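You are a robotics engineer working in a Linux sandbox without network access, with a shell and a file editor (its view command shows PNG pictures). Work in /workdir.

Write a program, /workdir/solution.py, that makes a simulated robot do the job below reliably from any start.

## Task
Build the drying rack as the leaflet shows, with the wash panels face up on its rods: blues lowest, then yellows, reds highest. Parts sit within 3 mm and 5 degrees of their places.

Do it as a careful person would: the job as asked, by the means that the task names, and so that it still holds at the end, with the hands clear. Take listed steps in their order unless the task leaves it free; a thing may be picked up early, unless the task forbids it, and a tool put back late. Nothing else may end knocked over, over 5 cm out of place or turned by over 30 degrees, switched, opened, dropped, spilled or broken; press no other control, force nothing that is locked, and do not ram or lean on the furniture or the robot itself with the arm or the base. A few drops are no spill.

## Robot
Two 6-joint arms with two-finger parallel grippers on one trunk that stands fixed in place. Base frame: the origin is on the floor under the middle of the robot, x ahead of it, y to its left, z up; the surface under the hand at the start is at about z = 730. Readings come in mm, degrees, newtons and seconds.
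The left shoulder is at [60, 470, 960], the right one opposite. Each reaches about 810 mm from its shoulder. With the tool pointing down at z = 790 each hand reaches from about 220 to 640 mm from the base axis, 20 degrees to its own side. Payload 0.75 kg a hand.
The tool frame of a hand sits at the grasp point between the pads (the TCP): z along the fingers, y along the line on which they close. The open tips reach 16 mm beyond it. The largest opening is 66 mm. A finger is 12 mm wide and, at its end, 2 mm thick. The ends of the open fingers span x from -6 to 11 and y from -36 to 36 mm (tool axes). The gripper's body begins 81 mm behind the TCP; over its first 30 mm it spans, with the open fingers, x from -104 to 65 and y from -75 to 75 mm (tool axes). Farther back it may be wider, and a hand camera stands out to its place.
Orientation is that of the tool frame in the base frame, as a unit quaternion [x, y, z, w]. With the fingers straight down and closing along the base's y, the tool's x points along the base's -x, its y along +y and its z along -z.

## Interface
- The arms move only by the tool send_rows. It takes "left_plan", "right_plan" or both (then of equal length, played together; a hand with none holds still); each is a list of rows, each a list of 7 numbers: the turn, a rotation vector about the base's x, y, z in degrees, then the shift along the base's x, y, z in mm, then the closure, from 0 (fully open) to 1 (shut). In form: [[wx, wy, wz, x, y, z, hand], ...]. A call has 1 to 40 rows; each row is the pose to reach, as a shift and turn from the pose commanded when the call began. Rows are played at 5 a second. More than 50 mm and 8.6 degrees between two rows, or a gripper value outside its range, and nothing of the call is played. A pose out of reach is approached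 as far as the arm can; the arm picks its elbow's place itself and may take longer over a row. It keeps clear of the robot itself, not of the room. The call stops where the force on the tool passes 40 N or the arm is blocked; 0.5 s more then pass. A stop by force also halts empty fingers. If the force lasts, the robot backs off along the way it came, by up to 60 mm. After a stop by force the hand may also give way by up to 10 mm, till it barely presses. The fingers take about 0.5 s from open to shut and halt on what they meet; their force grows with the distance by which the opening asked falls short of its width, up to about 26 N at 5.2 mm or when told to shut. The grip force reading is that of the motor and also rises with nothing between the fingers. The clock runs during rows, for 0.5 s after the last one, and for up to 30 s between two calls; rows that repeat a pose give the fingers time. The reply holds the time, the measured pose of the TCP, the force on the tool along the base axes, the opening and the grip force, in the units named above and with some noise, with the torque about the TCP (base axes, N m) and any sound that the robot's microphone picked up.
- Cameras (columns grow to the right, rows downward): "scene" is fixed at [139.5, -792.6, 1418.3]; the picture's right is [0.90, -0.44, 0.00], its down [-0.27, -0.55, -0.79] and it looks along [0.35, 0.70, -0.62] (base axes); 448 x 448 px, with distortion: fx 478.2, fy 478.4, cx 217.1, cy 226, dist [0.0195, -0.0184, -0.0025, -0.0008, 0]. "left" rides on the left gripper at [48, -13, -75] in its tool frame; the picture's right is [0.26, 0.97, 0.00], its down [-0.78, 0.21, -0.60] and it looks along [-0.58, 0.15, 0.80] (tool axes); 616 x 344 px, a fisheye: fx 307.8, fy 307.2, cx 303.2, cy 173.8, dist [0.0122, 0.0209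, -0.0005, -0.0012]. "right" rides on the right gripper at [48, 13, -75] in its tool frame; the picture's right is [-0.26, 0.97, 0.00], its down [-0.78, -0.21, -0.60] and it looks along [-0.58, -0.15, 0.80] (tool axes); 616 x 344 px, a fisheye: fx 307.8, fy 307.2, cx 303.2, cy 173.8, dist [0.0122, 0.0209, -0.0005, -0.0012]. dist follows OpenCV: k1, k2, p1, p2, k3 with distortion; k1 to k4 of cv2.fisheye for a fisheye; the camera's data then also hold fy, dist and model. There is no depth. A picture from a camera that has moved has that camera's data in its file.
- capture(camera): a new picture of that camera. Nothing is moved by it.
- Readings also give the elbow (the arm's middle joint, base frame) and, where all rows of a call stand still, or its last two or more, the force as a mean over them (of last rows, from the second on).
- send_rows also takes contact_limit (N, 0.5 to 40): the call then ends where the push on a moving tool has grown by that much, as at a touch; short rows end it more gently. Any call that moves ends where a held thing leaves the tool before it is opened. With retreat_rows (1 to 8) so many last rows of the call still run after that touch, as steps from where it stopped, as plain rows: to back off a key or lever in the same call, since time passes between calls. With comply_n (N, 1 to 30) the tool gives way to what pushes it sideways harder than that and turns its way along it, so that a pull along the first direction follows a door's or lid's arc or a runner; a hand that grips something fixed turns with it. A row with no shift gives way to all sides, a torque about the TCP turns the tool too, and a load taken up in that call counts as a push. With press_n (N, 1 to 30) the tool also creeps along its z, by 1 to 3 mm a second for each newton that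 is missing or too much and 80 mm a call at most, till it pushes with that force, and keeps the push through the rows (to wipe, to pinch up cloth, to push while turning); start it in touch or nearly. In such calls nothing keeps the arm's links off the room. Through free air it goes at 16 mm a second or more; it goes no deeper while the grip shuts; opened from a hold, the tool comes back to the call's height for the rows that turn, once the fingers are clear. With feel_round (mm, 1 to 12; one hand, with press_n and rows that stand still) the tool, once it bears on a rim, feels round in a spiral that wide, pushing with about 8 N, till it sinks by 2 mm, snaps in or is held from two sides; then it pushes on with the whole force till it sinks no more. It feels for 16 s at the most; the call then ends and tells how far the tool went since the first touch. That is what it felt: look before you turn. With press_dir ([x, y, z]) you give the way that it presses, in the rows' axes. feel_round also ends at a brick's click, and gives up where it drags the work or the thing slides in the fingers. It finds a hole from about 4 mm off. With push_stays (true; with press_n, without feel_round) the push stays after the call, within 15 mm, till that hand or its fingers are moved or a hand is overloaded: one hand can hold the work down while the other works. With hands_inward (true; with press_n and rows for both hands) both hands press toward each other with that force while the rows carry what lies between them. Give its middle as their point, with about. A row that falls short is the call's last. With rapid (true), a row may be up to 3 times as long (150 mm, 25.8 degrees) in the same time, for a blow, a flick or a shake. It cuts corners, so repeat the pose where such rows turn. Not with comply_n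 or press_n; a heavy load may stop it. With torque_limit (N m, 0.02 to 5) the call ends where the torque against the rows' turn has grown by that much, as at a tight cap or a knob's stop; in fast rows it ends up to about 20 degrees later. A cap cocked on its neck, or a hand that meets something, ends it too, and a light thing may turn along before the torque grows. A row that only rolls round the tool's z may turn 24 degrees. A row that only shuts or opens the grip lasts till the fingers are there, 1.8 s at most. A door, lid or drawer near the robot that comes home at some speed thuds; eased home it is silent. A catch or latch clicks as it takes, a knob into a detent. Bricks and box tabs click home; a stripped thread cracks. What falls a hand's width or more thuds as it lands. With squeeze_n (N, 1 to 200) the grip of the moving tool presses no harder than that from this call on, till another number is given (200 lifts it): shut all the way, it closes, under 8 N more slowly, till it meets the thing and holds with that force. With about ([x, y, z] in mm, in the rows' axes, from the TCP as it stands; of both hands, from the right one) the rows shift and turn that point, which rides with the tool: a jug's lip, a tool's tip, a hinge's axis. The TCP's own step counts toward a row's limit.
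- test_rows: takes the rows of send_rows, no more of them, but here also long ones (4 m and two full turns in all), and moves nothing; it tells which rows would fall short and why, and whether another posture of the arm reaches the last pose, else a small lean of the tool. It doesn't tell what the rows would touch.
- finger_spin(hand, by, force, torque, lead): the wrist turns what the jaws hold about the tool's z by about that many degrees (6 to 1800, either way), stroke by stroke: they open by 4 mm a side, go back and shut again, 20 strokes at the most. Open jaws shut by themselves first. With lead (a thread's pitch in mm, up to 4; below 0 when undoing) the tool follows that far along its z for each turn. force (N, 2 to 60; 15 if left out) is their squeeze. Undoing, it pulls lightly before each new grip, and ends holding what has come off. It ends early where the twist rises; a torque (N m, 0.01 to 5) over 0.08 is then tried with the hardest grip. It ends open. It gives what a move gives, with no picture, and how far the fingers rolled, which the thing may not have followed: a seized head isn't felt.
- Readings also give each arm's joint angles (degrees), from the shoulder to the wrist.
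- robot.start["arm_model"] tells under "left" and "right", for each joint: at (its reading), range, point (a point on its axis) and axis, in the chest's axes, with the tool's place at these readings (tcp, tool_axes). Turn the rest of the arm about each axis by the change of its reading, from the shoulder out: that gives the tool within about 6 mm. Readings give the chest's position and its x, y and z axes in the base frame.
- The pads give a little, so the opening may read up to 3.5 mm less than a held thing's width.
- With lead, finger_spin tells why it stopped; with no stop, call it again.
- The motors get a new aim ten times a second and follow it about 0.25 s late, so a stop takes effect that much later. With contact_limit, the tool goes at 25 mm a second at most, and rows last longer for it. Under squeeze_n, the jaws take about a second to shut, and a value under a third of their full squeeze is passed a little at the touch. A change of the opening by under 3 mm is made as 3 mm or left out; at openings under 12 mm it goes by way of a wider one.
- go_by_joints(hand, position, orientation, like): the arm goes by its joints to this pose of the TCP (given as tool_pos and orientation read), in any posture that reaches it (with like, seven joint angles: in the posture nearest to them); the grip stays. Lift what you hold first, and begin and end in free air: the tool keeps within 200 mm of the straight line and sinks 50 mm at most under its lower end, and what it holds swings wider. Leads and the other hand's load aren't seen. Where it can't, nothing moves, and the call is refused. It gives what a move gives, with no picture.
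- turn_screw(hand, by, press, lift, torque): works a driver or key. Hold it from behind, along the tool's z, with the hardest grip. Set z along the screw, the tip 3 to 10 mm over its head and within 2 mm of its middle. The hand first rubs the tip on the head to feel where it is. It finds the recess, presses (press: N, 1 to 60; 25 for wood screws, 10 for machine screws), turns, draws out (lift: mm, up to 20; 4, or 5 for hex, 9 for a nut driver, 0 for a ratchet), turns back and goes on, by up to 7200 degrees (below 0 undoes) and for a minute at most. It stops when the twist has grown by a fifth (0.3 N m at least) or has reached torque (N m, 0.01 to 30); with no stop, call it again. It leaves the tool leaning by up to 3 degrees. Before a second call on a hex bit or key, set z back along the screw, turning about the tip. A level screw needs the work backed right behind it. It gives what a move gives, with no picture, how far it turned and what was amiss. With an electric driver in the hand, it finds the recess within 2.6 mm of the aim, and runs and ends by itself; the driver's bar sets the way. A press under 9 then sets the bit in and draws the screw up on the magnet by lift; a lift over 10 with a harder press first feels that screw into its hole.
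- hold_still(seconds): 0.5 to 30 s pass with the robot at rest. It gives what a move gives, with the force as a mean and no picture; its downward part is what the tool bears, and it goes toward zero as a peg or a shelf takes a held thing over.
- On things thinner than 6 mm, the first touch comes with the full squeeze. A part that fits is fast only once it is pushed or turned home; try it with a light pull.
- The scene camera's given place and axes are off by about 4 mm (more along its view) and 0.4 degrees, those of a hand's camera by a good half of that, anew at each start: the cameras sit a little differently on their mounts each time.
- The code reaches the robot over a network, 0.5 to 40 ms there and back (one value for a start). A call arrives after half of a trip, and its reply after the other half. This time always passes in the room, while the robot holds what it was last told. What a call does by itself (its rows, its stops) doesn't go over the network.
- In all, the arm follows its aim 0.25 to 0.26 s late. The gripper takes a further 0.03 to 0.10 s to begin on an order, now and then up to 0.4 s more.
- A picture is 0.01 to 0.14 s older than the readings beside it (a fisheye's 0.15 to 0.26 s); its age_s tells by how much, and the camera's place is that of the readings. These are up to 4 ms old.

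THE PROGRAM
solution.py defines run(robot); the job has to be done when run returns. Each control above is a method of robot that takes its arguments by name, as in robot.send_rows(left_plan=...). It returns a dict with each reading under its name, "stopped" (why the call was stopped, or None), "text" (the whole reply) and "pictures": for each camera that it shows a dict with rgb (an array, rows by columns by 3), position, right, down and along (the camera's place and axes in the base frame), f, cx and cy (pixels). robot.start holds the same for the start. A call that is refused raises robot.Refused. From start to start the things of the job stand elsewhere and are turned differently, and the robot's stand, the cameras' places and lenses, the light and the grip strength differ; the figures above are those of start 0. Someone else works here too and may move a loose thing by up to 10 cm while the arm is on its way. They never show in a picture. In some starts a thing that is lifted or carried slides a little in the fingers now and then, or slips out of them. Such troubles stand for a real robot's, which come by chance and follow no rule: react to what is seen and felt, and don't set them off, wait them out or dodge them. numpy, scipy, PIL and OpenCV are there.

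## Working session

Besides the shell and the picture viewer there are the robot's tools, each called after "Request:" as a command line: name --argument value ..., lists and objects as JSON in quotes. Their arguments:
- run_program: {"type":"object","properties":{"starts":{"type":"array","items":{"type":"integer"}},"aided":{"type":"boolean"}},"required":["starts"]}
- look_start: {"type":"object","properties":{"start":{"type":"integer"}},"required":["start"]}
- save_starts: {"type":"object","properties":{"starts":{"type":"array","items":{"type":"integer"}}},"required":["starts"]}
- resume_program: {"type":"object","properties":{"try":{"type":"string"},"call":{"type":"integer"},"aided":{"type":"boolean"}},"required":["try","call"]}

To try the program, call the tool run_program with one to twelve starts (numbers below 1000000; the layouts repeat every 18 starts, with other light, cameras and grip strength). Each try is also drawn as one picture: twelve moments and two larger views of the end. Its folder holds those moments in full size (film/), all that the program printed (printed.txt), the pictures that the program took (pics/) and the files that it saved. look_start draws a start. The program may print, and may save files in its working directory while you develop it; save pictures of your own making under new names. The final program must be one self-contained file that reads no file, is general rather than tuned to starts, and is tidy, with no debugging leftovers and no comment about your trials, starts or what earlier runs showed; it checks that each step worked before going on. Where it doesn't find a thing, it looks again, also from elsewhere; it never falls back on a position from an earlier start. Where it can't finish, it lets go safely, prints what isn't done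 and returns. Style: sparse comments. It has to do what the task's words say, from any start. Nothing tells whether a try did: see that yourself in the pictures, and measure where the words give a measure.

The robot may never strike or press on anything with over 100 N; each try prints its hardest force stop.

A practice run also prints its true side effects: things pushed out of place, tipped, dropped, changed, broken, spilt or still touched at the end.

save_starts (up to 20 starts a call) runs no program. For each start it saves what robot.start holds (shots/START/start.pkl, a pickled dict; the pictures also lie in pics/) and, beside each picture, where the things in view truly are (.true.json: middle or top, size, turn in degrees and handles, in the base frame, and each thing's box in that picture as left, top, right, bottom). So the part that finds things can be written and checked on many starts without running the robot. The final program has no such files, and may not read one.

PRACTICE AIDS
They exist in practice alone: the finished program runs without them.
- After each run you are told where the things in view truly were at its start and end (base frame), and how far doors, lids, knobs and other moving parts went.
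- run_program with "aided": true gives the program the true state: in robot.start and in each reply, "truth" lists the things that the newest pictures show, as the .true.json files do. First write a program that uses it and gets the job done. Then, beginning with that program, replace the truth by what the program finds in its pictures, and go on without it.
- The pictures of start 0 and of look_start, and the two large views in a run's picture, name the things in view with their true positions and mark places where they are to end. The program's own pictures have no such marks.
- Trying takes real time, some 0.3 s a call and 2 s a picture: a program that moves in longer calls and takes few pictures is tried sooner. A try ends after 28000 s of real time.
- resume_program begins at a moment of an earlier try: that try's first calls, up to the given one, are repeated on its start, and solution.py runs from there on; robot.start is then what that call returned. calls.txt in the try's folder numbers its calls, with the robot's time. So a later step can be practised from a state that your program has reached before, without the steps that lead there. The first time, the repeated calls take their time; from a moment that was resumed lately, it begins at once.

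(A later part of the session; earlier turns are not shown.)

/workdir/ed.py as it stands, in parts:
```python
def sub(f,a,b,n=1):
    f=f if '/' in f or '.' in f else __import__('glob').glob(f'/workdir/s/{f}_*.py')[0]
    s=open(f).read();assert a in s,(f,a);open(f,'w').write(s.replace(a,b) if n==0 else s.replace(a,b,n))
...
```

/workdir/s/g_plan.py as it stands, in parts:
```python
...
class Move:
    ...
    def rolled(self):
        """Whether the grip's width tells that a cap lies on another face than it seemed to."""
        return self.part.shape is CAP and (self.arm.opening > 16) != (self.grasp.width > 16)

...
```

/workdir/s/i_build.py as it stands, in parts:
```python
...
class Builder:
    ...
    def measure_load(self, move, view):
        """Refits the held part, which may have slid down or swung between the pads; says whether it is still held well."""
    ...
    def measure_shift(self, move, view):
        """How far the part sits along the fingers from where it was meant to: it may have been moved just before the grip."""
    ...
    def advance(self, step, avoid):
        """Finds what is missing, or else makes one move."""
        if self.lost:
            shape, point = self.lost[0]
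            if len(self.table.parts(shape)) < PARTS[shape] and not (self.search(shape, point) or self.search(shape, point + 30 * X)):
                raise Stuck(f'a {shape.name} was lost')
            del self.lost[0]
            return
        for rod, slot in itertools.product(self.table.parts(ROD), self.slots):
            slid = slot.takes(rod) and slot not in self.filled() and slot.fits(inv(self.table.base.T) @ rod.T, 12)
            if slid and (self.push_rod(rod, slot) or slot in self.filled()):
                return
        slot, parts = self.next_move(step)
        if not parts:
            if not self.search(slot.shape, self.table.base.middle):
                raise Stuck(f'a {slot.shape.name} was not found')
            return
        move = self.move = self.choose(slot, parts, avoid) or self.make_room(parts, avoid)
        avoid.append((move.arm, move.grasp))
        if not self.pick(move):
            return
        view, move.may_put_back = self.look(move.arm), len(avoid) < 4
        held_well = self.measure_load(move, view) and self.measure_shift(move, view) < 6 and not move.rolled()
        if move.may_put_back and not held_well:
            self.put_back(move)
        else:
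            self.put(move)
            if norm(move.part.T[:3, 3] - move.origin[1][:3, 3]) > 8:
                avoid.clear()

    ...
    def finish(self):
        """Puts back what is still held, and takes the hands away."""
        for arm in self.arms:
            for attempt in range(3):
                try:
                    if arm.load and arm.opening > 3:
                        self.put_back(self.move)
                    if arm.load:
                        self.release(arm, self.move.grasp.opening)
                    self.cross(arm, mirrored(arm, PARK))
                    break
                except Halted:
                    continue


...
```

```bash
cd /workdir && cat > e19.py <<'EOF'
from ed import *
sub('i', """        held_well = self.measure_load(move, view) and self.measure_shift(move, view) < 6 and not move.rolled()
        if move.may_put_back and not held_well:
""", """        held_well, shift = self.measure_load(move, view), self.measure_shift(move, view)
        if move.may_put_back and (not held_well or shift > 6 or move.rolled()):
""")
sub('i', """                except Halted:
                    continue
""", """                except (Halted, Stuck):
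                    continue
""")
EOF
python e19.py; cat t80.py | head -50; cat s/h_table.py
```

```text
exec(open('off.py').read())
for r in [int(a) for a in sys.argv[1:]]:
    arms,views,truth=load(r);tb=Table(arms);QUIET=True;t0=time.time();tb.calibrate(views);t1=time.time()
    tb.find_all(views,False);tb.refine(views);tb.find_leaflet(views);tb.find_all(views,False);d=tb.find_all(views,True)
    print(r,'%.0f+%.0fs'%(t1-t0,time.time()-t1),[len(tb.parts(s)) for s in PARTS],*np.round(d),*[t.shape.name+str(t.middle)+str(t.T[:3,2])+str(100*support(t,views,tb.things)[0]) for t in tb.things[2:] if t.doubt is FREE],[round(t.T[0,0],1) for t in tb.parts(PANEL)],flush=True)
# ---------------------------------------------------------------- what is where

PARTS = {PANEL: 6, SIDE: 6, CAP: 2, ROD: 6}
HUES = {'ultramarine': 238, 'phthalo': 196, 'gamboge': 43, 'lemon': 58, 'scarlet': 4, 'rose': 340}
# How a part may rest: its turn, and the height that it rests at.
RESTS = {PANEL: [(UPRIGHT, MAT_Z + STANDS[PANEL][1]), (UPRIGHT, MAT_Z), (UPRIGHT, TABLE_Z)],
         ROD: [(UPRIGHT, MAT_Z + STANDS[ROD][1]), (UPRIGHT, MAT_Z), (UPRIGHT, TABLE_Z)],
         SIDE: [(UPRIGHT, MAT_Z), (UPRIGHT, TABLE_Z), (LYING, TABLE_Z), (LYING, MAT_Z)],
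         CAP: [(UPRIGHT, MAT_Z), (UPRIGHT, TABLE_Z), (LYING, TABLE_Z), (LYING, MAT_Z)]}


class Table:
    """The things on the table, as the hand cameras have shown them."""

    def __init__(self, arms):
        self.arms, self.things, self.fixtures, self.stands = arms, [], [Thing(BODY, pose())], []
        self.mat = self.base = None
        self.pictures = 0

    def picture(self, arm):
        self.pictures += 1
        return View(arm, arm.robot.capture(camera=arm.name)['pictures'][arm.name], self.pictures)

    def parts(self, shape):
        return [thing for thing in self.things if thing.shape is shape]

    def area(self):
        """The mat and the table around it, whose near edge is close to the mat's."""
        corners = apply(self.mat.T, MAT.corners[0])[:, :2]
        return np.array([corners.min(0) - [45, 220], corners.max(0) + [190, 220]])

    def terrain(self, without=None):
        return Terrain([thing for thing in self.things + self.fixtures
                        if thing is not without and thing.holder not in self.arms])

    def calibrate(self, views):
        """Finds the base and the mat, and with them the errors of both arms."""
        for _, T in proposals(BASE, UPRIGHT, MAT_Z, views, 3):
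            for arm in self.arms:
                arm.error, arm.offset = np.zeros(15), np.zeros(15)
            base = Thing(BASE, T, (30, 30, 0.05, 0.05, 0.05, 10))
            adjust(self.arms + [base], views, [base], [], (45, 35, 25, 18, 12, 8))
            mat = Thing(MAT, proposals(MAT, UPRIGHT, TABLE_Z, views, 1)[0][1], (30, 30, 0.01, 0.001, 0.001, 5))
            adjust(self.arms + [base, mat], views, [base, mat], [base], (20, 15, 12, 8, 8, 5, 4, 3, 3, 2, 2))
            shares = [support(thing, views, [base])[0].mean() for thing in (base, mat)]
            log('calibrate', 100 * np.array(shares))  # dev
            if min(shares) > 0.55:
                self.mat, self.base, self.things = mat, base, [mat, base]
                return True
        return False

    def find_leaflet(self, views):
        """It leans behind the mat, on the plane where the print of all views comes to match."""
        def ink(foot, half):
            ys = np.arange(-half, half, 3.0)
            lines = overlay(views, foot @ pose(R=rot(Y * (LEAFLET_LEAN - 90))), np.arange(0, 150, 3.0), ys, self.things)[0]
            amount = np.convolve((np.abs(lines) ** 2).mean(0), np.ones(LEAFLET_WIDTH // 3), 'same')
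            return amount.max(), foot @ pose(Y * ys[amount.argmax()])

        foot = ink(self.mat.T @ pose(X * (MAT.high[0] + 60)), 700)[1]
        for shift, turn in ((15, 0), (0, 4), (5, 0), (0, 1.5)):
            tries = [ink(foot @ pose(X * k * shift, rot(Z * k * turn)), 270) for k in range(-3, 4)]
            foot = max(tries, key=lambda entry: entry[0])[1]
        self.fixtures.append(Thing(LEAFLET, foot))

    def align(self, view):
        """Lays a new view onto the known things, and follows the base, which slides easily."""
        self.base.doubt, self.base.offset = (2, 2, 0.05, 0.02, 0.02, 1), np.zeros(6)
        adjust([view, self.base], [view], [thing for thing in self.things if thing.holder not in self.arms],
               self.things, (7, 5, 4, 3, 2, 2))
        view.arm.slack = view.slack

    def rack(self):
        return [self.base] + [thing for thing in self.things if thing.holder is self.base and thing.shape in (SIDE, CAP)]

    def align_to_rack(self, views, without):
        for view in views:
            view.offset = np.zeros(6)
        adjust(views, views, [thing for thing in self.rack() if thing is not without], self.things, (3, 2, 2))

    def find_base(self, views, rack):
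        before = self.base.local
        for T in [before] + [T for _, T in proposals(BASE, UPRIGHT, MAT_Z, views, 4, self.area())]:
            self.base.local, self.base.doubt, self.base.offset = T, (10, 10, 0.05, 0.02, 0.02, 5), np.zeros(6)
            adjust([self.base], views, rack, self.things, (16, 11, 8, 5, 4, 3, 2, 2))
            if borne_out(rack, views, self.things):
                return True
        self.base.local = before
        return False

    def on_rack(self, part):
        return inside(apply(inv(self.base.T) @ part.T, part.shape.skin), BASE.body + [[0, 0, 0], [0, 0, 300]], 3).any()

    def lift_out(self, part):
        """Corrects a fit that has sunk into the mat or the table."""
        sunk = -Terrain([self.mat]).room(part.T[None], part.shape.skin)[0, 0]
        part.set(raised(part.T, max(0, sunk)))

    def pinned(self, part):
        """Whether something lies on the part."""
        swept = np.vstack([apply(raised(part.T, dz), part.shape.skin) for dz in range(2, 20, 2)])
        return any(other.middle[2] > part.middle[2] + 2 and inside(apply(inv(other.T), swept), other.shape.body, -0.3).any()
                   for other in self.things[2:])

    def refine(self, views):
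        for thing in self.things:
            thing.offset = np.zeros(6)
        adjust(self.arms + self.things + views, views, self.things, self.things, (4, 3, 2, 2))

    def name_panels(self, views):
        panels = [panel for panel in self.parts(PANEL) if panel.colour is None]
        names = [name for name in HUES if name not in [panel.colour for panel in self.parts(PANEL)]]
        hues = np.array([paint_hue(panel, views, self.things) for panel in panels])
        misfit = wrapped(hues[:, None] - np.array([HUES[name] for name in names])) ** 2
        for i, j in zip(*linear_sum_assignment(misfit)):
            panels[i].colour = names[j]
            log('panel', names[j], hues[i], panels[i].middle)  # dev

    def note_stands(self):
        for shape, (stand, height) in STANDS.items():
            for part in self.parts(shape):
                if abs(part.T[2, 3] - ROD_RADIUS * (shape is ROD) - MAT_Z - height) < 2:
                    self.fixtures.append(Thing(stand, part.T))
                    self.stands.append((shape, part.T))

    def impossible(self, thing):
        """Whether a thing would float, or be sunk into something else."""
        def share_in(other, depth):
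            return inside(apply(inv(other.T), points), other.shape.body, -depth).mean()

        points = apply(thing.T, thing.shape.skin)
        return (points[:, 2].min() < TABLE_Z - 4 or share_in(self.mat, 4) > 0
                or any(share_in(other, 1) > 0.06 or norm(other.middle - thing.middle) < 8 for other in self.things[1:])
                or any(share_in(other, 1) > 0.5 for other in self.fixtures)
                or self.terrain().room(thing.T[None], thing.shape.skin)[0, 0] > 13)

    def find(self, shape, views, area, thorough):
        """Adds the missing parts of a shape that the views show; returns the likely places of others."""
        wanted, found, doubtful = PARTS[shape] - len(self.parts(shape)), [], []
        if not wanted:
            return []
        for R, floor in RESTS[shape] if thorough else RESTS[shape][:1]:
            for score, T in proposals(shape, R, floor, views, wanted + 2, area, 2.0, self.things[1:]):
                if not self.impossible(Thing(shape, T)):
                    thing, shares = self.fitted(shape, T, LEVEL, views)
                    found.append((shares.mean() + score * (1.5 if shape is ROD else 0.3), thing, certain(shape, shares, score)))
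        nearly = [thing.T @ about(shape.high * Z, X * roll) for _, thing, sure in sorted(found, key=lambda entry: -entry[0])[:3]
                  for roll in (-9, 9) if not sure]
        for T in nearly + leaning_poses(shape, views, area, self.things + self.fixtures) if thorough else []:
            thing, shares = self.fitted(shape, T, FREE, views)
            weight = evidence(thing, views, self.things)
            sure = weight > 90 and shares.min() > (0.85 if shape is ROD else 0.52 if weight > 200 and shares.mean() > 0.6 else 0.68)
            found.append((shares.mean() + 1.1 * (shape is ROD), thing, sure))
        for _, thing, sure in sorted(found, key=lambda entry: -entry[0]):
            if len(self.parts(shape)) < PARTS[shape] and not self.impossible(thing):
                if len(doubtful) < 3 or sure: log('  found', shape.name, 100 * support(thing, views, self.things)[0], 100 * _, thing.middle, thing.T[:3, 2], thing.doubt is FREE, 'sure' * int(sure))  # dev
                if sure:
                    self.things.append(thing)
                elif all(norm(thing.middle - place) > 40 for place in doubtful):
                    doubtful.append(thing.middle)
        return doubtful[:2] if len(self.parts(shape)) < PARTS[shape] else []

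    def fitted(self, shape, T, doubt, views):
        """A new thing fitted from this pose, and its support; at a tie, a panel has its label at the far end."""
        thing = Thing(shape, T)
        thing.since = views[0].number
        starts = [T, T @ about(PAINT.mean(0), Z * 180)] if shape is PANEL else [T]
        reaches = (9, 7, 5, 4, 3, 2, 2) if doubt is FREE else (6, 4, 3, 2)
        return thing, fit(thing, sorted(starts, key=lambda T: -T[0, 0]), doubt, views, self.things, reaches)

    def find_all(self, views, thorough):
        return [place for shape in PARTS for place in self.find(shape, views, self.area(), thorough)]

    def berths(self, shape, terrain, on_base, R, yaws, at_rim=False):
        """Free places to put a part down between two grips, turned by R, each with a penalty."""
        spots = grid(span(-140, 140, 10), span(-400, 400, 12), yaws)
        spots = spots[(np.abs(spots[:, :2]) > [105, 370]).any(1)] if at_rim else spots
        spots = spots[np.argsort(np.abs(spots[:, 1] + self.mat.T[1, 3]) + np.random.default_rng(0).uniform(0, 330, len(spots)))]
        corners = shape.boxes.reshape(-1, 3) @ R.T
        low, high = corners.min(0), corners.max(0)
        sole = grid(span(low[0], high[0], 8), span(low[1], high[1], 8), [0]) @ R
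        poses = np.tile(np.eye(4), (len(spots), 1, 1))
        poses[:, :3, :3], poses[:, :2, 3] = rot(spots[:, 2:] * Z) @ R, spots[:, :2]
        poses = raised(self.mat.T @ poses, MAT_HEIGHT + (ROD_RADIUS if shape is ROD else -low[2]))
        found = []
        for T in np.array_split(poses, 20):
            ground = terrain.under(apply(T, sole))
            floor = ground[..., 0].max(1)
            tight, snug, close = (ground[..., 2:5].max(1) > floor[:, None] + Terrain.MARGINS[2:5, 1] + 1).T
            free = (np.abs(floor - MAT_Z) < 1) | (np.abs(floor - MAT_Z - BASE_HEIGHT) < 1) & (shape is SIDE and on_base)
            free &= (ground[..., 0].min(1) > floor - 1) & ~tight
            found += zip(raised(T, (floor - MAT_Z)[:, None])[free], 3 * (shape in STANDS) + (3 * snug + close)[free])
        vacant = [T for kind, T in self.stands if kind is shape and terrain.under(apply(T, sole))[:, 0].max() < T[2, 3] + 2]
        return found[:300] + found[300::40] + [(T, 0) for T in vacant]

    def perches(self, height, terrain):
        """Free places on the rack's rods where a panel can wait for the other hand, each with a penalty."""
        found = []
        for x, y, yaw in grid((0, -12), span(-48, 48, 12), span(-40, 40, 10)):
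            local = pose((x, y, height), rot(Z * yaw))
            T = self.base.T @ local
            if (np.abs(apply(local, PANEL.skin)[:, 1]).max() < STACK_Y - 14
                    and terrain.under(apply(T, PANEL.skin))[:, 2].max() < T[2, 3] + 4.5):
                found.append((T, abs(x) / 12 + abs(yaw) / 20))
        return found


def borne_out(things, views, others):
    """Whether the views show these things where they are thought to be; None if they show too little of them."""
    hits, counts = np.sum([(shares * counts, counts) for shares, counts in (support(t, views, others) for t in things)], 0)
    if counts.sum() < 25:
        return None
    return bool((hits > 0.38 * counts)[counts > 12].all() and hits.sum() > 0.5 * counts.sum())


def certain(shape, shares, score):
    """Whether edges and colours leave no doubt that a thing is there."""
    least = 0.72 if shape is ROD else 0.25 if shares.min() < 0.75 else 0.1
    return shares.min() > 0.53 and shares.mean() > (0.6 if shape is PANEL else 0.66) and score > least
```

```bash
cd /workdir && export OMP_NUM_THREADS=1 && (timeout 560 python t80.py 0 19 38 61 80 > o1.txt 2>&1 & timeout 560 python t80.py 100 120 140 161 > o2.txt 2>&1; wait); cut -c1-250 o1.txt o2.txt
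```

```text
0 2+42s [6, 6, 2, 6] [np.float64(1.0), np.float64(1.0), np.float64(1.0), np.float64(1.0), np.float64(1.0), np.float64(1.0)]
19 1+38s [6, 6, 2, 6] [np.float64(1.0), np.float64(1.0), np.float64(1.0), np.float64(1.0), np.float64(1.0), np.float64(1.0)]
38 1+41s [6, 6, 2, 6] [np.float64(1.0), np.float64(1.0), np.float64(1.0), np.float64(1.0), np.float64(1.0), np.float64(1.0)]
61 1+16s [6, 6, 2, 6] [np.float64(1.0), np.float64(1.0), np.float64(1.0), np.float64(1.0), np.float64(1.0), np.float64(1.0)]
80 1+41s [6, 6, 2, 6] [np.float64(1.0), np.float64(1.0), np.float64(1.0), np.float64(1.0), np.float64(1.0), np.float64(1.0)]
100 2+40s [6, 6, 2, 6] [np.float64(1.0), np.float64(1.0), np.float64(1.0), np.float64(1.0), np.float64(1.0), np.float64(1.0)]
120 1+17s [6, 6, 2, 6] [np.float64(1.0), np.float64(1.0), np.float64(1.0), np.float64(1.0), np.float64(1.0), np.float64(1.0)]
140 1+41s [6, 6, 2, 6] [np.float64(1.0), np.float64(1.0), np.float64(1.0), np.float64(1.0), np.float64(1.0), np.float64(1.0)]
161 1+43s [6, 6, 2, 6] side[504.6 456.7 756. ][0.  0.2 1. ][84.9 83. ] [np.float64(1.0), np.float64(1.0), np.float64(1.0), np.float64(1.0), np.float64(1.0), np.float64(1.0)]
```

```bash
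cd /workdir && python mk.py dev && rm -rf s027 && cp -r s s027 && python -c "import ast;ast.parse(open('solution.py').read())"
```

```text
1957 lines
```

Request:
run_program --starts '[107,86,87,88,90,91,92,93,94,95,96,118]'

```text
start 107: the program ran to its end; ended at 2381 s after 1073 calls; force stops 0; side effects: none; picture: runs/027_start107/film.png
truly, at the start (base frame, mm): notched side middle [525.0, 170.0, 765.0], turned -90.0 degrees; rack rod middle [299.0, 290.0, 754.0], turned -90.0 degrees; ultramarine wash panel middle [364.0, -280.0, 753.0], turned -90.0 degrees; notched side middle [620.0, 297.0, 753.0], turned -4.0 degrees; rack rod middle [339.0, 290.0, 754.0], turned -90.0 degrees; phthalo blue wash panel middle [516.0, -195.0, 753.0], turned -90.0 degrees; notched side middle [525.0, 266.0, 765.0], turned -90.0 degrees; rack rod middle [379.0, 290.0, 754.0], turned -90.0 degrees; gamboge wash panel middle [364.0, -365.0, 753.0], turned -90.0 degrees; notched side middle [525.0, 314.0, 765.0], turned -90.0 degrees; rack rod middle [419.0, 290.0, 754.0], turned -90.0 degrees; lemon yellow wash panel middle [516.0, -280.0, 753.0], turned -90.0 degrees; notched side middle [525.0, 362.0, 765.0], turned -90.0 degrees; rack rod middle [300.0, 5.0, 754.0], turned -90.0 degrees; scarlet wash panel middle [516.0, -365.0, 753.0], turned -90.0 degrees; notched side middle [509.0, 456.0, 761.0], turned -60.0 degrees
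truly, at the end (base frame, mm): notched side middle [505.0, 95.0, 783.0], turned -90.0 degrees; rack rod middle [477.0, 4.0, 862.0], turned -89.0 degrees; ultramarine wash panel middle [505.0, 41.0, 797.0], turned -89.0 degrees; notched side middle [506.0, -85.0, 855.0], turned -90.0 degrees; rack rod middle [533.0, 5.0, 862.0], turned -89.0 degrees; phthalo blue wash panel middle [505.0, -30.0, 797.0], turned -90.0 degrees; notched side middle [505.0, 95.0, 819.0], turned -90.0 degrees; rack rod middle [477.0, 5.0, 826.0], turned -90.0 degrees; gamboge wash panel middle [506.0, 41.0, 833.0], turned -90.0 degrees; notched side middle [505.0, 95.0, 855.0], turned -90.0 degrees; rack rod middle [533.0, 4.0, 826.0], turned -90.0 degrees; lemon yellow wash panel middle [505.0, -31.0, 833.0], turned -90.0 degrees; notched side middle [506.0, -85.0, 819.0], turned 90.0 degrees; rack rod middle [477.0, 5.0, 790.0], turned -90.0 degrees; scarlet wash panel middle [504.0, 41.0, 869.0], turned -91.0 degrees; notched side middle [506.0, -85.0, 783.0], turned 90.0 degrees

start 86: the program ran to its end; ended at 2306 s after 1072 calls; force stops 0; side effects: none; picture: runs/027_start86/film.png
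truly, at the start (base frame, mm): notched side middle [575.0, 220.0, 765.0], turned -90.0 degrees; rack rod middle [350.0, 340.0, 754.0], turned -90.0 degrees; ultramarine wash panel middle [414.0, -230.0, 753.0], turned -90.0 degrees; notched side middle [575.0, 268.0, 765.0], turned -90.0 degrees; rack rod middle [390.0, 340.0, 754.0], turned -90.0 degrees; phthalo blue wash panel middle [566.0, -145.0, 753.0], turned -90.0 degrees; notched side middle [575.0, 316.0, 765.0], turned -90.0 degrees; rack rod middle [430.0, 340.0, 754.0], turned -90.0 degrees; gamboge wash panel middle [414.0, -315.0, 753.0], turned -90.0 degrees; notched side middle [575.0, 364.0, 765.0], turned -90.0 degrees; rack rod middle [470.0, 340.0, 754.0], turned -90.0 degrees; lemon yellow wash panel middle [566.0, -230.0, 753.0], turned -90.0 degrees; notched side middle [510.0, 520.0, 738.0], turned 89.0 degrees; rack rod middle [350.0, 55.0, 754.0], turned -90.0 degrees; scarlet wash panel middle [566.0, -315.0, 753.0], turned -90.0 degrees; notched side middle [575.0, 460.0, 765.0], turned -90.0 degrees
truly, at the end (base frame, mm): notched side middle [555.0, 145.0, 783.0], turned -90.0 degrees; rack rod middle [583.0, 56.0, 862.0], turned 90.0 degrees; ultramarine wash panel middle [555.0, 90.0, 797.0], turned -90.0 degrees; notched side middle [555.0, -35.0, 783.0], turned 90.0 degrees; rack rod middle [528.0, 55.0, 862.0], turned -90.0 degrees; phthalo blue wash panel middle [554.0, 20.0, 797.0], turned -90.0 degrees; notched side middle [555.0, -35.0, 819.0], turned 90.0 degrees; rack rod middle [527.0, 54.0, 826.0], turned -90.0 degrees; gamboge wash panel middle [554.0, 90.0, 833.0], turned -90.0 degrees; notched side middle [556.0, 145.0, 855.0], turned -90.0 degrees; rack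 rod middle [583.0, 56.0, 826.0], turned -90.0 degrees; lemon yellow wash panel middle [556.0, 19.0, 833.0], turned -90.0 degrees; notched side middle [556.0, -35.0, 855.0], turned 90.0 degrees; rack rod middle [527.0, 56.0, 790.0], turned -90.0 degrees; scarlet wash panel middle [555.0, 91.0, 869.0], turned -90.0 degrees; notched side middle [555.0, 145.0, 819.0], turned -90.0 degrees

start 87: the program ran to its end; ended at 1986 s after 955 calls; force stops 0; side effects: none; picture: runs/027_start87/film.png
truly, at the start (base frame, mm): notched side middle [575.0, 220.0, 765.0], turned -90.0 degrees; rack rod middle [349.0, 340.0, 754.0], turned -90.0 degrees; ultramarine wash panel middle [414.0, -230.0, 753.0], turned -90.0 degrees; notched side middle [575.0, 268.0, 765.0], turned -90.0 degrees; rack rod middle [389.0, 340.0, 754.0], turned -90.0 degrees; phthalo blue wash panel middle [566.0, -145.0, 753.0], turned -90.0 degrees; notched side middle [575.0, 316.0, 765.0], turned -90.0 degrees; rack rod middle [429.0, 340.0, 754.0], turned -90.0 degrees; gamboge wash panel middle [414.0, -315.0, 753.0], turned -90.0 degrees; notched side middle [575.0, 364.0, 765.0], turned -90.0 degrees; rack rod middle [469.0, 340.0, 754.0], turned -90.0 degrees; lemon yellow wash panel middle [566.0, -230.0, 753.0], turned -90.0 degrees; notched side middle [575.0, 412.0, 765.0], turned -90.0 degrees; rack rod middle [350.0, 55.0, 754.0], turned -90.0 degrees; scarlet wash panel middle [566.0, -315.0, 753.0], turned -90.0 degrees; notched side middle [575.0, 460.0, 765.0], turned -90.0 degrees
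truly, at the end (base frame, mm): notched side middle [555.0, 145.0, 783.0], turned -90.0 degrees; rack rod middle [526.0, 56.0, 826.0], turned -90.0 degrees; ultramarine wash panel middle [553.0, 91.0, 797.0], turned -90.0 degrees; notched side middle [555.0, -35.0, 783.0], turned 90.0 degrees; rack rod middle [526.0, 54.0, 862.0], turned -90.0 degrees; phthalo blue wash panel middle [555.0, 19.0, 797.0], turned -91.0 degrees; notched side middle [555.0, 145.0, 819.0], turned -90.0 degrees; rack rod middle [582.0, 53.0, 862.0], turned -90.0 degrees; gamboge wash panel middle [556.0, 91.0, 833.0], turned -90.0 degrees; notched side middle [554.0, -35.0, 855.0], turned 90.0 degrees; rack rod middle [583.0, 54.0, 826.0], turned -90.0 degrees; lemon yellow wash panel middle [555.0, 19.0, 833.0], turned -90.0 degrees; notched side middle [554.0, 145.0, 855.0], turned -90.0 degrees; rack rod middle [527.0, 53.0, 790.0], turned -90.0 degrees; scarlet wash panel middle [555.0, 91.0, 869.0], turned -90.0 degrees; notched side middle [554.0, -35.0, 819.0], turned 90.0 degrees

start 88: the program ran to its end; ended at 2046 s after 894 calls; force stops 0; side effects: none; picture: runs/027_start88/film.png
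truly, at the start (base frame, mm): notched side middle [625.0, 120.0, 765.0], turned -90.0 degrees; rack rod middle [400.0, 240.0, 754.0], turned -90.0 degrees; ultramarine wash panel middle [464.0, -330.0, 753.0], turned -90.0 degrees; notched side middle [625.0, 168.0, 765.0], turned -90.0 degrees; rack rod middle [440.0, 240.0, 754.0], turned -90.0 degrees; phthalo blue wash panel middle [616.0, -245.0, 753.0], turned -90.0 degrees; notched side middle [633.0, 214.0, 765.0], turned 86.0 degrees; rack rod middle [480.0, 240.0, 754.0], turned -90.0 degrees; gamboge wash panel middle [464.0, -415.0, 753.0], turned -90.0 degrees; notched side middle [625.0, 264.0, 765.0], turned -90.0 degrees; rack rod middle [520.0, 240.0, 754.0], turned -90.0 degrees; lemon yellow wash panel middle [616.0, -330.0, 753.0], turned -90.0 degrees; notched side middle [625.0, 312.0, 765.0], turned -90.0 degrees; rack rod middle [400.0, -45.0, 754.0], turned -90.0 degrees; scarlet wash panel middle [616.0, -415.0, 753.0], turned -90.0 degrees; notched side middle [625.0, 360.0, 765.0], turned -90.0 degrees
truly, at the end (base frame, mm): notched side middle [605.0, 45.0, 783.0], turned -90.0 degrees; rack rod middle [575.0, -47.0, 862.0], turned 90.0 degrees; ultramarine wash panel middle [602.0, -9.0, 797.0], turned -90.0 degrees; notched side middle [605.0, -135.0, 783.0], turned 90.0 degrees; rack rod middle [632.0, -45.0, 862.0], turned -90.0 degrees; phthalo blue wash panel middle [604.0, -82.0, 797.0], turned -90.0 degrees; notched side middle [604.0, -135.0, 819.0], turned -90.0 degrees; rack rod middle [575.0, -45.0, 826.0], turned -90.0 degrees; gamboge wash panel middle [602.0, -10.0, 833.0], turned -90.0 degrees; notched side middle [604.0, 45.0, 819.0], turned -90.0 degrees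; rack rod middle [631.0, -44.0, 826.0], turned -90.0 degrees; lemon yellow wash panel middle [602.0, -81.0, 833.0], turned -90.0 degrees; notched side middle [604.0, 45.0, 855.0], turned -90.0 degrees; rack rod middle [577.0, -47.0, 790.0], turned -90.0 degrees; scarlet wash panel middle [603.0, -10.0, 869.0], turned -90.0 degrees; notched side middle [604.0, -135.0, 855.0], turned 90.0 degrees

start 90: the program ran to its end; ended at 2346 s after 1035 calls; force stops 0; side effects: none; picture: runs/027_start90/film.png
truly, at the start (base frame, mm): notched side middle [525.0, 120.0, 765.0], turned -90.0 degrees; rack rod middle [300.0, 240.0, 754.0], turned -90.0 degrees; ultramarine wash panel middle [364.0, -330.0, 753.0], turned -90.0 degrees; notched side middle [525.0, 168.0, 765.0], turned -90.0 degrees; rack rod middle [340.0, 240.0, 754.0], turned -90.0 degrees; phthalo blue wash panel middle [516.0, -245.0, 753.0], turned -90.0 degrees; notched side middle [525.0, 216.0, 765.0], turned -90.0 degrees; rack rod middle [380.0, 240.0, 754.0], turned -90.0 degrees; gamboge wash panel middle [364.0, -415.0, 753.0], turned -90.0 degrees; notched side middle [525.0, 264.0, 765.0], turned -90.0 degrees; rack rod middle [420.0, 240.0, 754.0], turned -90.0 degrees; lemon yellow wash panel middle [516.0, -330.0, 753.0], turned -90.0 degrees; notched side middle [562.0, 307.0, 765.0], turned 83.0 degrees; rack rod middle [300.0, -45.0, 754.0], turned -90.0 degrees; scarlet wash panel middle [516.0, -415.0, 753.0], turned -90.0 degrees; notched side middle [477.0, 426.0, 738.0], turned 6.0 degrees
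truly, at the end (base frame, mm): notched side middle [505.0, 45.0, 783.0], turned -90.0 degrees; rack rod middle [533.0, -44.0, 826.0], turned 90.0 degrees; ultramarine wash panel middle [504.0, -9.0, 797.0], turned -90.0 degrees; notched side middle [505.0, -135.0, 783.0], turned 90.0 degrees; rack rod middle [533.0, -45.0, 862.0], turned 90.0 degrees; phthalo blue wash panel middle [504.0, -80.0, 797.0], turned -90.0 degrees; notched side middle [505.0, 45.0, 819.0], turned -90.0 degrees; rack rod middle [477.0, -45.0, 826.0], turned -90.0 degrees; gamboge wash panel middle [504.0, -9.0, 833.0], turned -90.0 degrees; notched side middle [505.0, 45.0, 855.0], turned -90.0 degrees; rack rod middle [477.0, -46.0, 790.0], turned -90.0 degrees; lemon yellow wash panel middle [504.0, -82.0, 833.0], turned -90.0 degrees; notched side middle [506.0, -135.0, 819.0], turned -90.0 degrees; rack rod middle [478.0, -46.0, 862.0], turned -90.0 degrees; scarlet wash panel middle [505.0, -10.0, 869.0], turned -90.0 degrees; notched side middle [505.0, -135.0, 855.0], turned -90.0 degrees

start 91: the program ran to its end; ended at 2359 s after 1054 calls; force stops 0; side effects: none; picture: runs/027_start91/film.png
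truly, at the start (base frame, mm): notched side middle [625.0, 120.0, 765.0], turned -90.0 degrees; rack rod middle [400.0, 240.0, 754.0], turned -90.0 degrees; ultramarine wash panel middle [464.0, -330.0, 753.0], turned -90.0 degrees; notched side middle [625.0, 168.0, 765.0], turned -90.0 degrees; rack rod middle [440.0, 240.0, 754.0], turned -90.0 degrees; phthalo blue wash panel middle [616.0, -245.0, 753.0], turned -90.0 degrees; notched side middle [613.0, 224.0, 765.0], turned 95.0 degrees; rack rod middle [480.0, 240.0, 754.0], turned -90.0 degrees; gamboge wash panel middle [464.0, -415.0, 753.0], turned -90.0 degrees; notched side middle [625.0, 264.0, 765.0], turned -90.0 degrees; rack rod middle [520.0, 240.0, 754.0], turned -90.0 degrees; lemon yellow wash panel middle [616.0, -330.0, 753.0], turned -90.0 degrees; notched side middle [625.0, 312.0, 765.0], turned -90.0 degrees; rack rod middle [400.0, -45.0, 754.0], turned -90.0 degrees; scarlet wash panel middle [616.0, -415.0, 753.0], turned -90.0 degrees; notched side middle [621.0, 428.0, 738.0], turned 20.0 degrees
truly, at the end (base frame, mm): notched side middle [605.0, 45.0, 783.0], turned -90.0 degrees; rack rod middle [578.0, -44.0, 862.0], turned -90.0 degrees; ultramarine wash panel middle [604.0, -9.0, 797.0], turned -91.0 degrees; notched side middle [605.0, 45.0, 819.0], turned -90.0 degrees; rack rod middle [633.0, -44.0, 862.0], turned -90.0 degrees; phthalo blue wash panel middle [605.0, -82.0, 797.0], turned -90.0 degrees; notched side middle [606.0, -135.0, 819.0], turned -90.0 degrees; rack rod middle [577.0, -45.0, 826.0], turned -90.0 degrees; gamboge wash panel middle [603.0, -10.0, 833.0], turned -90.0 degrees; notched side middle [605.0, 45.0, 855.0], turned -90.0 degrees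; rack rod middle [633.0, -45.0, 826.0], turned -90.0 degrees; lemon yellow wash panel middle [604.0, -81.0, 833.0], turned -90.0 degrees; notched side middle [605.0, -135.0, 783.0], turned -90.0 degrees; rack rod middle [577.0, -46.0, 790.0], turned -90.0 degrees; scarlet wash panel middle [604.0, -11.0, 869.0], turned -90.0 degrees; notched side middle [606.0, -135.0, 855.0], turned -90.0 degrees

start 92: the program ran to its end; ended at 2867 s after 1168 calls; force stops 0; side effects: none; picture: runs/027_start92/film.png
truly, at the start (base frame, mm): notched side middle [570.0, 208.0, 765.0], turned -105.0 degrees; rack rod middle [350.0, 340.0, 754.0], turned -90.0 degrees; ultramarine wash panel middle [414.0, -230.0, 753.0], turned -90.0 degrees; notched side middle [575.0, 268.0, 765.0], turned -90.0 degrees; rack rod middle [390.0, 340.0, 754.0], turned -90.0 degrees; phthalo blue wash panel middle [566.0, -145.0, 753.0], turned -90.0 degrees; notched side middle [575.0, 316.0, 765.0], turned -90.0 degrees; rack rod middle [430.0, 340.0, 754.0], turned -90.0 degrees; gamboge wash panel middle [414.0, -315.0, 753.0], turned -90.0 degrees; notched side middle [575.0, 364.0, 765.0], turned -90.0 degrees; rack rod middle [470.0, 340.0, 754.0], turned -90.0 degrees; lemon yellow wash panel middle [566.0, -230.0, 753.0], turned -90.0 degrees; notched side middle [608.0, 472.0, 765.0], turned -69.0 degrees; rack rod middle [350.0, 55.0, 754.0], turned -90.0 degrees; scarlet wash panel middle [566.0, -315.0, 753.0], turned -90.0 degrees; notched side middle [431.0, 511.0, 738.0], turned -178.0 degrees
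truly, at the end (base frame, mm): notched side middle [555.0, 145.0, 783.0], turned -90.0 degrees; rack rod middle [583.0, 55.0, 826.0], turned 90.0 degrees; ultramarine wash panel middle [556.0, 91.0, 797.0], turned -90.0 degrees; notched side middle [556.0, -35.0, 783.0], turned 90.0 degrees; rack rod middle [527.0, 55.0, 826.0], turned -90.0 degrees; phthalo blue wash panel middle [556.0, 18.0, 797.0], turned -90.0 degrees; notched side middle [556.0, -35.0, 819.0], turned 90.0 degrees; rack rod middle [583.0, 55.0, 862.0], turned 90.0 degrees; gamboge wash panel middle [555.0, 91.0, 833.0], turned -90.0 degrees; notched side middle [555.0, 145.0, 855.0], turned -90.0 degrees; rack rod middle [527.0, 55.0, 862.0], turned -90.0 degrees; lemon yellow wash panel middle [555.0, 18.0, 833.0], turned -90.0 degrees; notched side middle [555.0, 145.0, 819.0], turned -90.0 degrees; rack rod middle [527.0, 56.0, 790.0], turned -90.0 degrees; scarlet wash panel middle [554.0, 92.0, 869.0], turned -90.0 degrees; notched side middle [556.0, -35.0, 855.0], turned -90.0 degrees

start 93: the program ran to its end; ended at 2258 s after 994 calls; force stops 0; side effects: none; picture: runs/027_start93/film.png
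truly, at the start (base frame, mm): notched side middle [625.0, 120.0, 765.0], turned -90.0 degrees; rack rod middle [399.0, 240.0, 754.0], turned -90.0 degrees; ultramarine wash panel middle [464.0, -330.0, 753.0], turned -90.0 degrees; notched side middle [625.0, 168.0, 765.0], turned -90.0 degrees; rack rod middle [439.0, 240.0, 754.0], turned -90.0 degrees; phthalo blue wash panel middle [616.0, -245.0, 753.0], turned -90.0 degrees; notched side middle [625.0, 216.0, 765.0], turned -90.0 degrees; rack rod middle [479.0, 240.0, 754.0], turned -90.0 degrees; gamboge wash panel middle [464.0, -415.0, 753.0], turned -90.0 degrees; notched side middle [625.0, 264.0, 765.0], turned -90.0 degrees; rack rod middle [519.0, 240.0, 754.0], turned -90.0 degrees; lemon yellow wash panel middle [616.0, -330.0, 753.0], turned -90.0 degrees; notched side middle [625.0, 312.0, 765.0], turned -90.0 degrees; rack rod middle [400.0, -45.0, 754.0], turned -90.0 degrees; scarlet wash panel middle [616.0, -415.0, 753.0], turned -90.0 degrees; notched side middle [625.0, 360.0, 765.0], turned -90.0 degrees
truly, at the end (base frame, mm): notched side middle [605.0, 45.0, 783.0], turned -90.0 degrees; rack rod middle [577.0, -46.0, 862.0], turned -90.0 degrees; ultramarine wash panel middle [605.0, -9.0, 797.0], turned -90.0 degrees; notched side middle [605.0, -134.0, 783.0], turned 90.0 degrees; rack rod middle [633.0, -44.0, 862.0], turned -90.0 degrees; phthalo blue wash panel middle [604.0, -82.0, 797.0], turned -90.0 degrees; notched side middle [605.0, 45.0, 819.0], turned -90.0 degrees; rack rod middle [577.0, -46.0, 826.0], turned -90.0 degrees; gamboge wash panel middle [606.0, -9.0, 833.0], turned -90.0 degrees; notched side middle [605.0, 45.0, 855.0], turned -90.0 degrees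; rack rod middle [633.0, -44.0, 826.0], turned -90.0 degrees; lemon yellow wash panel middle [605.0, -82.0, 833.0], turned -90.0 degrees; notched side middle [605.0, -135.0, 855.0], turned 90.0 degrees; rack rod middle [577.0, -45.0, 790.0], turned -90.0 degrees; scarlet wash panel middle [605.0, -9.0, 869.0], turned -90.0 degrees; notched side middle [605.0, -135.0, 819.0], turned 90.0 degrees

start 94: the program ran to its end; ended at 2625 s after 1175 calls; force stops 0; side effects: none; picture: runs/027_start94/film.png
truly, at the start (base frame, mm): notched side middle [625.0, 120.0, 765.0], turned -90.0 degrees; rack rod middle [400.0, 240.0, 754.0], turned -90.0 degrees; ultramarine wash panel middle [464.0, -330.0, 753.0], turned -90.0 degrees; notched side middle [625.0, 168.0, 765.0], turned -90.0 degrees; rack rod middle [440.0, 240.0, 754.0], turned -90.0 degrees; phthalo blue wash panel middle [616.0, -245.0, 753.0], turned -90.0 degrees; notched side middle [625.0, 216.0, 765.0], turned -90.0 degrees; rack rod middle [480.0, 240.0, 754.0], turned -90.0 degrees; gamboge wash panel middle [464.0, -415.0, 753.0], turned -90.0 degrees; notched side middle [625.0, 264.0, 765.0], turned -90.0 degrees; rack rod middle [520.0, 240.0, 754.0], turned -90.0 degrees; lemon yellow wash panel middle [616.0, -330.0, 753.0], turned -90.0 degrees; notched side middle [625.0, 312.0, 765.0], turned -90.0 degrees; rack rod middle [400.0, -45.0, 754.0], turned -90.0 degrees; scarlet wash panel middle [616.0, -415.0, 753.0], turned -90.0 degrees; notched side middle [625.0, 360.0, 765.0], turned -90.0 degrees
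truly, at the end (base frame, mm): notched side middle [604.0, 45.0, 783.0], turned -90.0 degrees; rack rod middle [575.0, -44.0, 862.0], turned 90.0 degrees; ultramarine wash panel middle [603.0, -9.0, 797.0], turned -90.0 degrees; notched side middle [604.0, -135.0, 783.0], turned 90.0 degrees; rack rod middle [632.0, -45.0, 862.0], turned -90.0 degrees; phthalo blue wash panel middle [604.0, -81.0, 797.0], turned -90.0 degrees; notched side middle [604.0, 45.0, 819.0], turned -90.0 degrees; rack rod middle [576.0, -47.0, 826.0], turned -90.0 degrees; gamboge wash panel middle [603.0, -10.0, 833.0], turned -89.0 degrees; notched side middle [604.0, 45.0, 855.0], turned -90.0 degrees; rack rod middle [632.0, -44.0, 826.0], turned -90.0 degrees; lemon yellow wash panel middle [603.0, -82.0, 833.0], turned -90.0 degrees; notched side middle [604.0, -135.0, 855.0], turned 90.0 degrees; rack rod middle [576.0, -46.0, 790.0], turned -90.0 degrees; scarlet wash panel middle [604.0, -9.0, 869.0], turned -90.0 degrees; notched side middle [604.0, -135.0, 819.0], turned 90.0 degrees

start 95: the program ran to its end; ended at 2134 s after 985 calls; force stops 0; side effects: none; picture: runs/027_start95/film.png
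truly, at the start (base frame, mm): notched side middle [525.0, 120.0, 765.0], turned -90.0 degrees; rack rod middle [300.0, 240.0, 754.0], turned -90.0 degrees; ultramarine wash panel middle [364.0, -330.0, 753.0], turned -90.0 degrees; notched side middle [525.0, 168.0, 765.0], turned -90.0 degrees; rack rod middle [340.0, 240.0, 754.0], turned -90.0 degrees; phthalo blue wash panel middle [516.0, -245.0, 753.0], turned -90.0 degrees; notched side middle [525.0, 216.0, 765.0], turned -90.0 degrees; rack rod middle [380.0, 240.0, 754.0], turned -90.0 degrees; gamboge wash panel middle [364.0, -415.0, 753.0], turned -90.0 degrees; notched side middle [525.0, 264.0, 765.0], turned -90.0 degrees; rack rod middle [420.0, 240.0, 754.0], turned -90.0 degrees; lemon yellow wash panel middle [516.0, -330.0, 753.0], turned -90.0 degrees; notched side middle [525.0, 312.0, 765.0], turned -90.0 degrees; rack rod middle [300.0, -45.0, 754.0], turned -90.0 degrees; scarlet wash panel middle [516.0, -415.0, 753.0], turned -90.0 degrees; notched side middle [378.0, 384.0, 765.0], turned 99.0 degrees
truly, at the end (base frame, mm): notched side middle [505.0, 45.0, 783.0], turned -90.0 degrees; rack rod middle [533.0, -45.0, 862.0], turned 90.0 degrees; ultramarine wash panel middle [505.0, -10.0, 797.0], turned -90.0 degrees; notched side middle [506.0, -135.0, 783.0], turned 90.0 degrees; rack rod middle [477.0, -46.0, 862.0], turned -90.0 degrees; phthalo blue wash panel middle [504.0, -81.0, 797.0], turned -90.0 degrees; notched side middle [505.0, 45.0, 819.0], turned -90.0 degrees; rack rod middle [477.0, -45.0, 826.0], turned -90.0 degrees; gamboge wash panel middle [505.0, -9.0, 833.0], turned -90.0 degrees; notched side middle [505.0, 46.0, 855.0], turned -90.0 degrees;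 rack rod middle [533.0, -45.0, 826.0], turned -90.0 degrees; lemon yellow wash panel middle [505.0, -80.0, 833.0], turned -90.0 degrees; notched side middle [506.0, -135.0, 819.0], turned -90.0 degrees; rack rod middle [478.0, -45.0, 790.0], turned -90.0 degrees; scarlet wash panel middle [504.0, -10.0, 869.0], turned -89.0 degrees; notched side middle [506.0, -135.0, 855.0], turned -90.0 degrees

start 96: the program ran to its end; ended at 1820 s after 835 calls; force stops 0; side effects: none; picture: runs/027_start96/film.png
truly, at the start (base frame, mm): notched side middle [575.0, 170.0, 765.0], turned -90.0 degrees; rack rod middle [349.0, 290.0, 754.0], turned -90.0 degrees; ultramarine wash panel middle [414.0, -280.0, 753.0], turned -90.0 degrees; notched side middle [575.0, 218.0, 765.0], turned -90.0 degrees; rack rod middle [389.0, 290.0, 754.0], turned -90.0 degrees; phthalo blue wash panel middle [566.0, -195.0, 753.0], turned -90.0 degrees; notched side middle [575.0, 266.0, 765.0], turned -90.0 degrees; rack rod middle [429.0, 290.0, 754.0], turned -90.0 degrees; gamboge wash panel middle [414.0, -365.0, 753.0], turned -90.0 degrees; notched side middle [575.0, 314.0, 765.0], turned -90.0 degrees; rack rod middle [469.0, 290.0, 754.0], turned -90.0 degrees; lemon yellow wash panel middle [566.0, -280.0, 753.0], turned -90.0 degrees; notched side middle [575.0, 362.0, 765.0], turned -90.0 degrees; rack rod middle [350.0, 5.0, 754.0], turned -90.0 degrees; scarlet wash panel middle [566.0, -365.0, 753.0], turned -90.0 degrees; notched side middle [575.0, 410.0, 765.0], turned -90.0 degrees
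truly, at the end (base frame, mm): notched side middle [555.0, 95.0, 783.0], turned -90.0 degrees; rack rod middle [582.0, 6.0, 862.0], turned 90.0 degrees; ultramarine wash panel middle [556.0, 41.0, 797.0], turned -90.0 degrees; notched side middle [555.0, -85.0, 783.0], turned 90.0 degrees; rack rod middle [526.0, 5.0, 862.0], turned -90.0 degrees; phthalo blue wash panel middle [555.0, -31.0, 797.0], turned -90.0 degrees; notched side middle [555.0, 95.0, 819.0], turned -90.0 degrees; rack rod middle [527.0, 5.0, 826.0], turned -90.0 degrees; gamboge wash panel middle [555.0, 41.0, 833.0], turned -90.0 degrees; notched side middle [555.0, 95.0, 855.0], turned -90.0 degrees; rack rod middle [582.0, 4.0, 826.0], turned -90.0 degrees; lemon yellow wash panel middle [555.0, -31.0, 833.0], turned -90.0 degrees; notched side middle [554.0, -85.0, 855.0], turned 90.0 degrees; rack rod middle [526.0, 4.0, 790.0], turned -90.0 degrees; scarlet wash panel middle [554.0, 41.0, 869.0], turned -90.0 degrees; notched side middle [554.0, -85.0, 819.0], turned 90.0 degrees

start 118: the program ran to its end; ended at 1280 s after 596 calls; force stops 0; side effects: none; picture: runs/027_start118/film.png
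truly, at the start (base frame, mm): notched side middle [475.0, 270.0, 765.0], turned -90.0 degrees; rack rod middle [249.0, 390.0, 754.0], turned -90.0 degrees; ultramarine wash panel middle [314.0, -180.0, 753.0], turned -90.0 degrees; notched side middle [475.0, 318.0, 765.0], turned -90.0 degrees; rack rod middle [289.0, 390.0, 754.0], turned -90.0 degrees; phthalo blue wash panel middle [466.0, -95.0, 753.0], turned -90.0 degrees; notched side middle [475.0, 366.0, 765.0], turned -90.0 degrees; rack rod middle [329.0, 390.0, 754.0], turned -90.0 degrees; gamboge wash panel middle [314.0, -265.0, 753.0], turned -90.0 degrees; notched side middle [475.0, 414.0, 765.0], turned -90.0 degrees; rack rod middle [369.0, 390.0, 754.0], turned -90.0 degrees; lemon yellow wash panel middle [466.0, -180.0, 753.0], turned -90.0 degrees; notched side middle [475.0, 462.0, 765.0], turned -90.0 degrees; rack rod middle [250.0, 105.0, 754.0], turned -90.0 degrees; scarlet wash panel middle [466.0, -265.0, 753.0], turned -90.0 degrees; notched side middle [475.0, 583.0, 738.0], turned -139.0 degrees
truly, at the end (base frame, mm): notched side middle [455.0, 195.0, 783.0], turned -90.0 degrees; rack rod middle [249.0, 390.0, 754.0], turned -90.0 degrees; ultramarine wash panel middle [455.0, 140.0, 797.0], turned -90.0 degrees; notched side middle [455.0, 15.0, 783.0], turned -90.0 degrees; rack rod middle [289.0, 390.0, 754.0], turned -90.0 degrees; phthalo blue wash panel middle [454.0, 70.0, 797.0], turned -90.0 degrees; notched side middle [454.0, 195.0, 819.0], turned -90.0 degrees; rack rod middle [427.0, 105.0, 826.0], turned -90.0 degrees; gamboge wash panel middle [456.0, 140.0, 833.0], turned -89.0 degrees; notched side middle [455.0, 15.0, 819.0], turned -90.0 degrees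; rack rod middle [483.0, 106.0, 826.0], turned -90.0 degrees; lemon yellow wash panel middle [449.0, -42.0, 744.0], turned -90.0 degrees; notched side middle [475.0, 462.0, 765.0], turned -90.0 degrees; rack rod middle [427.0, 104.0, 790.0], turned -90.0 degrees; scarlet wash panel middle [466.0, -265.0, 753.0], turned -90.0 degrees; notched side middle [475.0, 583.0, 738.0], turned -139.0 degrees
Stopped: a panel is out of reach. Not in place: the right lemon panel, 88 mm up; the left side, 90 mm up; the right side, 90 mm up; the far rod, 120 mm up; the near rod, 120 mm up; the left scarlet panel, 124 mm up; the right rose panel, 124 mm up; the left cap, 126 mm up; the right cap, 126 mm up
```

```bash
cd /workdir; python sm.py 027 2>&1 | cut -c1-220 | head -60
```

```text
start107 lS<0.3,-0.3 rS<* rS>0.2,-0.2 fR<0.1,-1.3 nR<0.1,0.5 DROP@255 search@258 lP>0.5,-0.4 rP>0.4,0.8 lS<0.4,0.1 rS<* rS>0.8,-0.5 DROP@426 search@429 fR<-0.3,-0.8 nR<-0.1,-0.0 lP>* lP>1.0,0.1 rP>0.3,-0.1 lS<-0.1,0.2 DR
start118 lS<0.0,-0.1 DROP@85 search@88 rS<-0.0,-0.5 fR<0.1,-1.5 DROP@161 search@164 nR<0.1,-1.5 lP>* lP<0.0,-1.1 rP>* rP<-0.1,0.9 lS<-0.6,0.1 rS<0.5,-0.4 fR<0.1,0.5 nR<-0.1,-0.5 lP>* lP<0.6,-0.9 DROP@535 search@538 INF X
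start86 lS<0.4,-0.0 rS<* rS>0.3,-0.1 fR<-0.1,-0.5 nR<-0.1,-2.2 push-2.2>0.5 lP>* lP<0.9,-1.4 rP>2.8,0.0x2 rP<-0.2,0.4 lS<0.3,0.4 rS<* rS>* rS>0.6,-0.2 amiss@559 fR<-0.2,0.5 nR<-0.1,-0.7 lP>* lP<-0.2,-1.1 rP>1.7,-0.2 lS<0
start87 lS<-0.1,0.2 rS<* rS>-0.1,-0.3x3 fR<0.0,1.0 nR<-0.3,-1.3 lP>* lP<-0.6,0.0 rP>1.3,-0.1 lS<-0.2,0.9x2 rS<* rS>-0.5,-0.7x3 fR<-0.3,-0.8 nR<-0.1,0.0 lP>* lP<1.4,-0.2 rP>1.3,0.3 lS<-0.3,0.9x2 rS<* rS>0.1,-0.6x2 fR<-0.3
start88 lS<0.7,-0.0 rS<* rS>-0.1,0.5 fR>-0.2,0.5 nR>0.1,-1.2 lP>-1.7,0.5 rP>0.7,-0.2 lS<1.5,0.8 rS<* rS>1.0,-0.6 fR<* fR>-0.1,1.3 nR<-0.0,-0.2 lP>* lP>0.3,-0.7 rP>-0.5,-0.3 lS<1.6,0.9 rS<* rS>1.2,-0.7 fR<* fR>* fR>0.0,0.
start90 lS<0.1,-0.2 rS<* rS>0.3,0.2 fR>0.1,-0.7 DROP@167 search@170 nR<0.1,-1.2 amiss@229 lP>0.0,-0.1 rP>-0.3,0.5 lS<0.4,-0.1 rS<* rS>1.0,-0.3 fR<-0.1,0.8 nR<-0.0,-2.8 push-2.8>-0.5 lP>* lP>-0.1,0.6 rP>0.4,-0.7 lS<1.1,-0
start91 lS<0.8,0.0x2 rS<* rS>0.3,-0.3 fR>-0.2,2.0 push2.0>0.3 nR>0.0,-1.0 lP>-0.0,-0.5 push-4.0>-1.3 rP>0.8,-1.0 lS<1.9,0.1 rS<* rS>0.5,-0.1 fR<* amiss@488 fR>-0.0,0.3 nR<0.1,-0.2 lP>* lP>-0.9,-0.2 rP>-0.3,-0.4 lS<2.0,0.
start92 lS<0.4,-0.2 rS<* rS>1.0,-1.2 fR<-0.1,0.3 nR<0.1,-0.3 lP>* lP<1.9,-0.5 rP>1.3,-0.8 lS<0.0,-0.1x2 rS<* rS>0.8,-0.2 DROP@467 search@470 fR<-0.2,-0.8 nR<-0.0,-0.7 lP>* lP<0.3,0.1 rP>0.2,-0.2 lS<0.6,0.1 search@654 sea
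start93 lS<0.5,-0.3 rS<* rS>0.3,0.2 fR>0.0,1.5 nR>-0.1,-1.2 lP>-1.1,1.1 push-8.5>0.8 lP>0.4,-0.7 push-3.8>-0.7 rP>0.2,-1.0 lS<1.0,0.4 rS<* rS>0.9,-0.6 fR<* fR>-0.2,2.5 push2.5>1.0 nR<0.0,-1.2 lP>* lP>-0.4,-0.4 rP>0.0,-1.
start94 lS<0.7,-0.4 rS<* rS<* rS<* rS<* rS<* rS<* rS<* rS<* rS<* rS>0.2,-0.1 fR>-0.2,0.5 nR>-0.1,-0.5 lP>0.2,0.2 rP>-0.0,0.2 lS<1.7,0.1 rS<* rS>0.6,-0.1 fR<* fR>-0.1,0.8 nR<-0.2,-1.5 lP>* lP>-0.3,-0.5 rP>0.6,-0.8 lS<1.1,
start95 lS<0.5,0.2 rS<* rS>0.0,-0.2 fR>0.0,1.0 nR>0.1,0.3 lP>0.8,-0.0 rP>-0.3,0.3 lS<0.2,0.5 rS<* DROP@337 search@340 rS<* rS>1.3,-0.4 fR<0.0,-0.7 nR<-0.2,-1.2 lP>* lP>0.0,-0.3 rP>0.9,0.5 lS<0.8,0.7 rS>* rS>1.5,-0.1 fR<-
start96 lS<0.0,0.0 rS<* rS>-0.5,-0.0 fR<-0.1,-1.2 nR<-0.2,-3.3 push-3.3>-1.5 lP>* lP<1.6,-0.3 rP>0.6,0.4 lS<0.4,0.3x2 rS<* rS>-0.2,-0.1 fR<-0.1,-0.7 nR<-0.0,-1.3 lP>* lP<-0.2,-0.5 rP>0.0,0.2 lS<0.5,0.5 rS<* rS>-0.3,-0.0 
```

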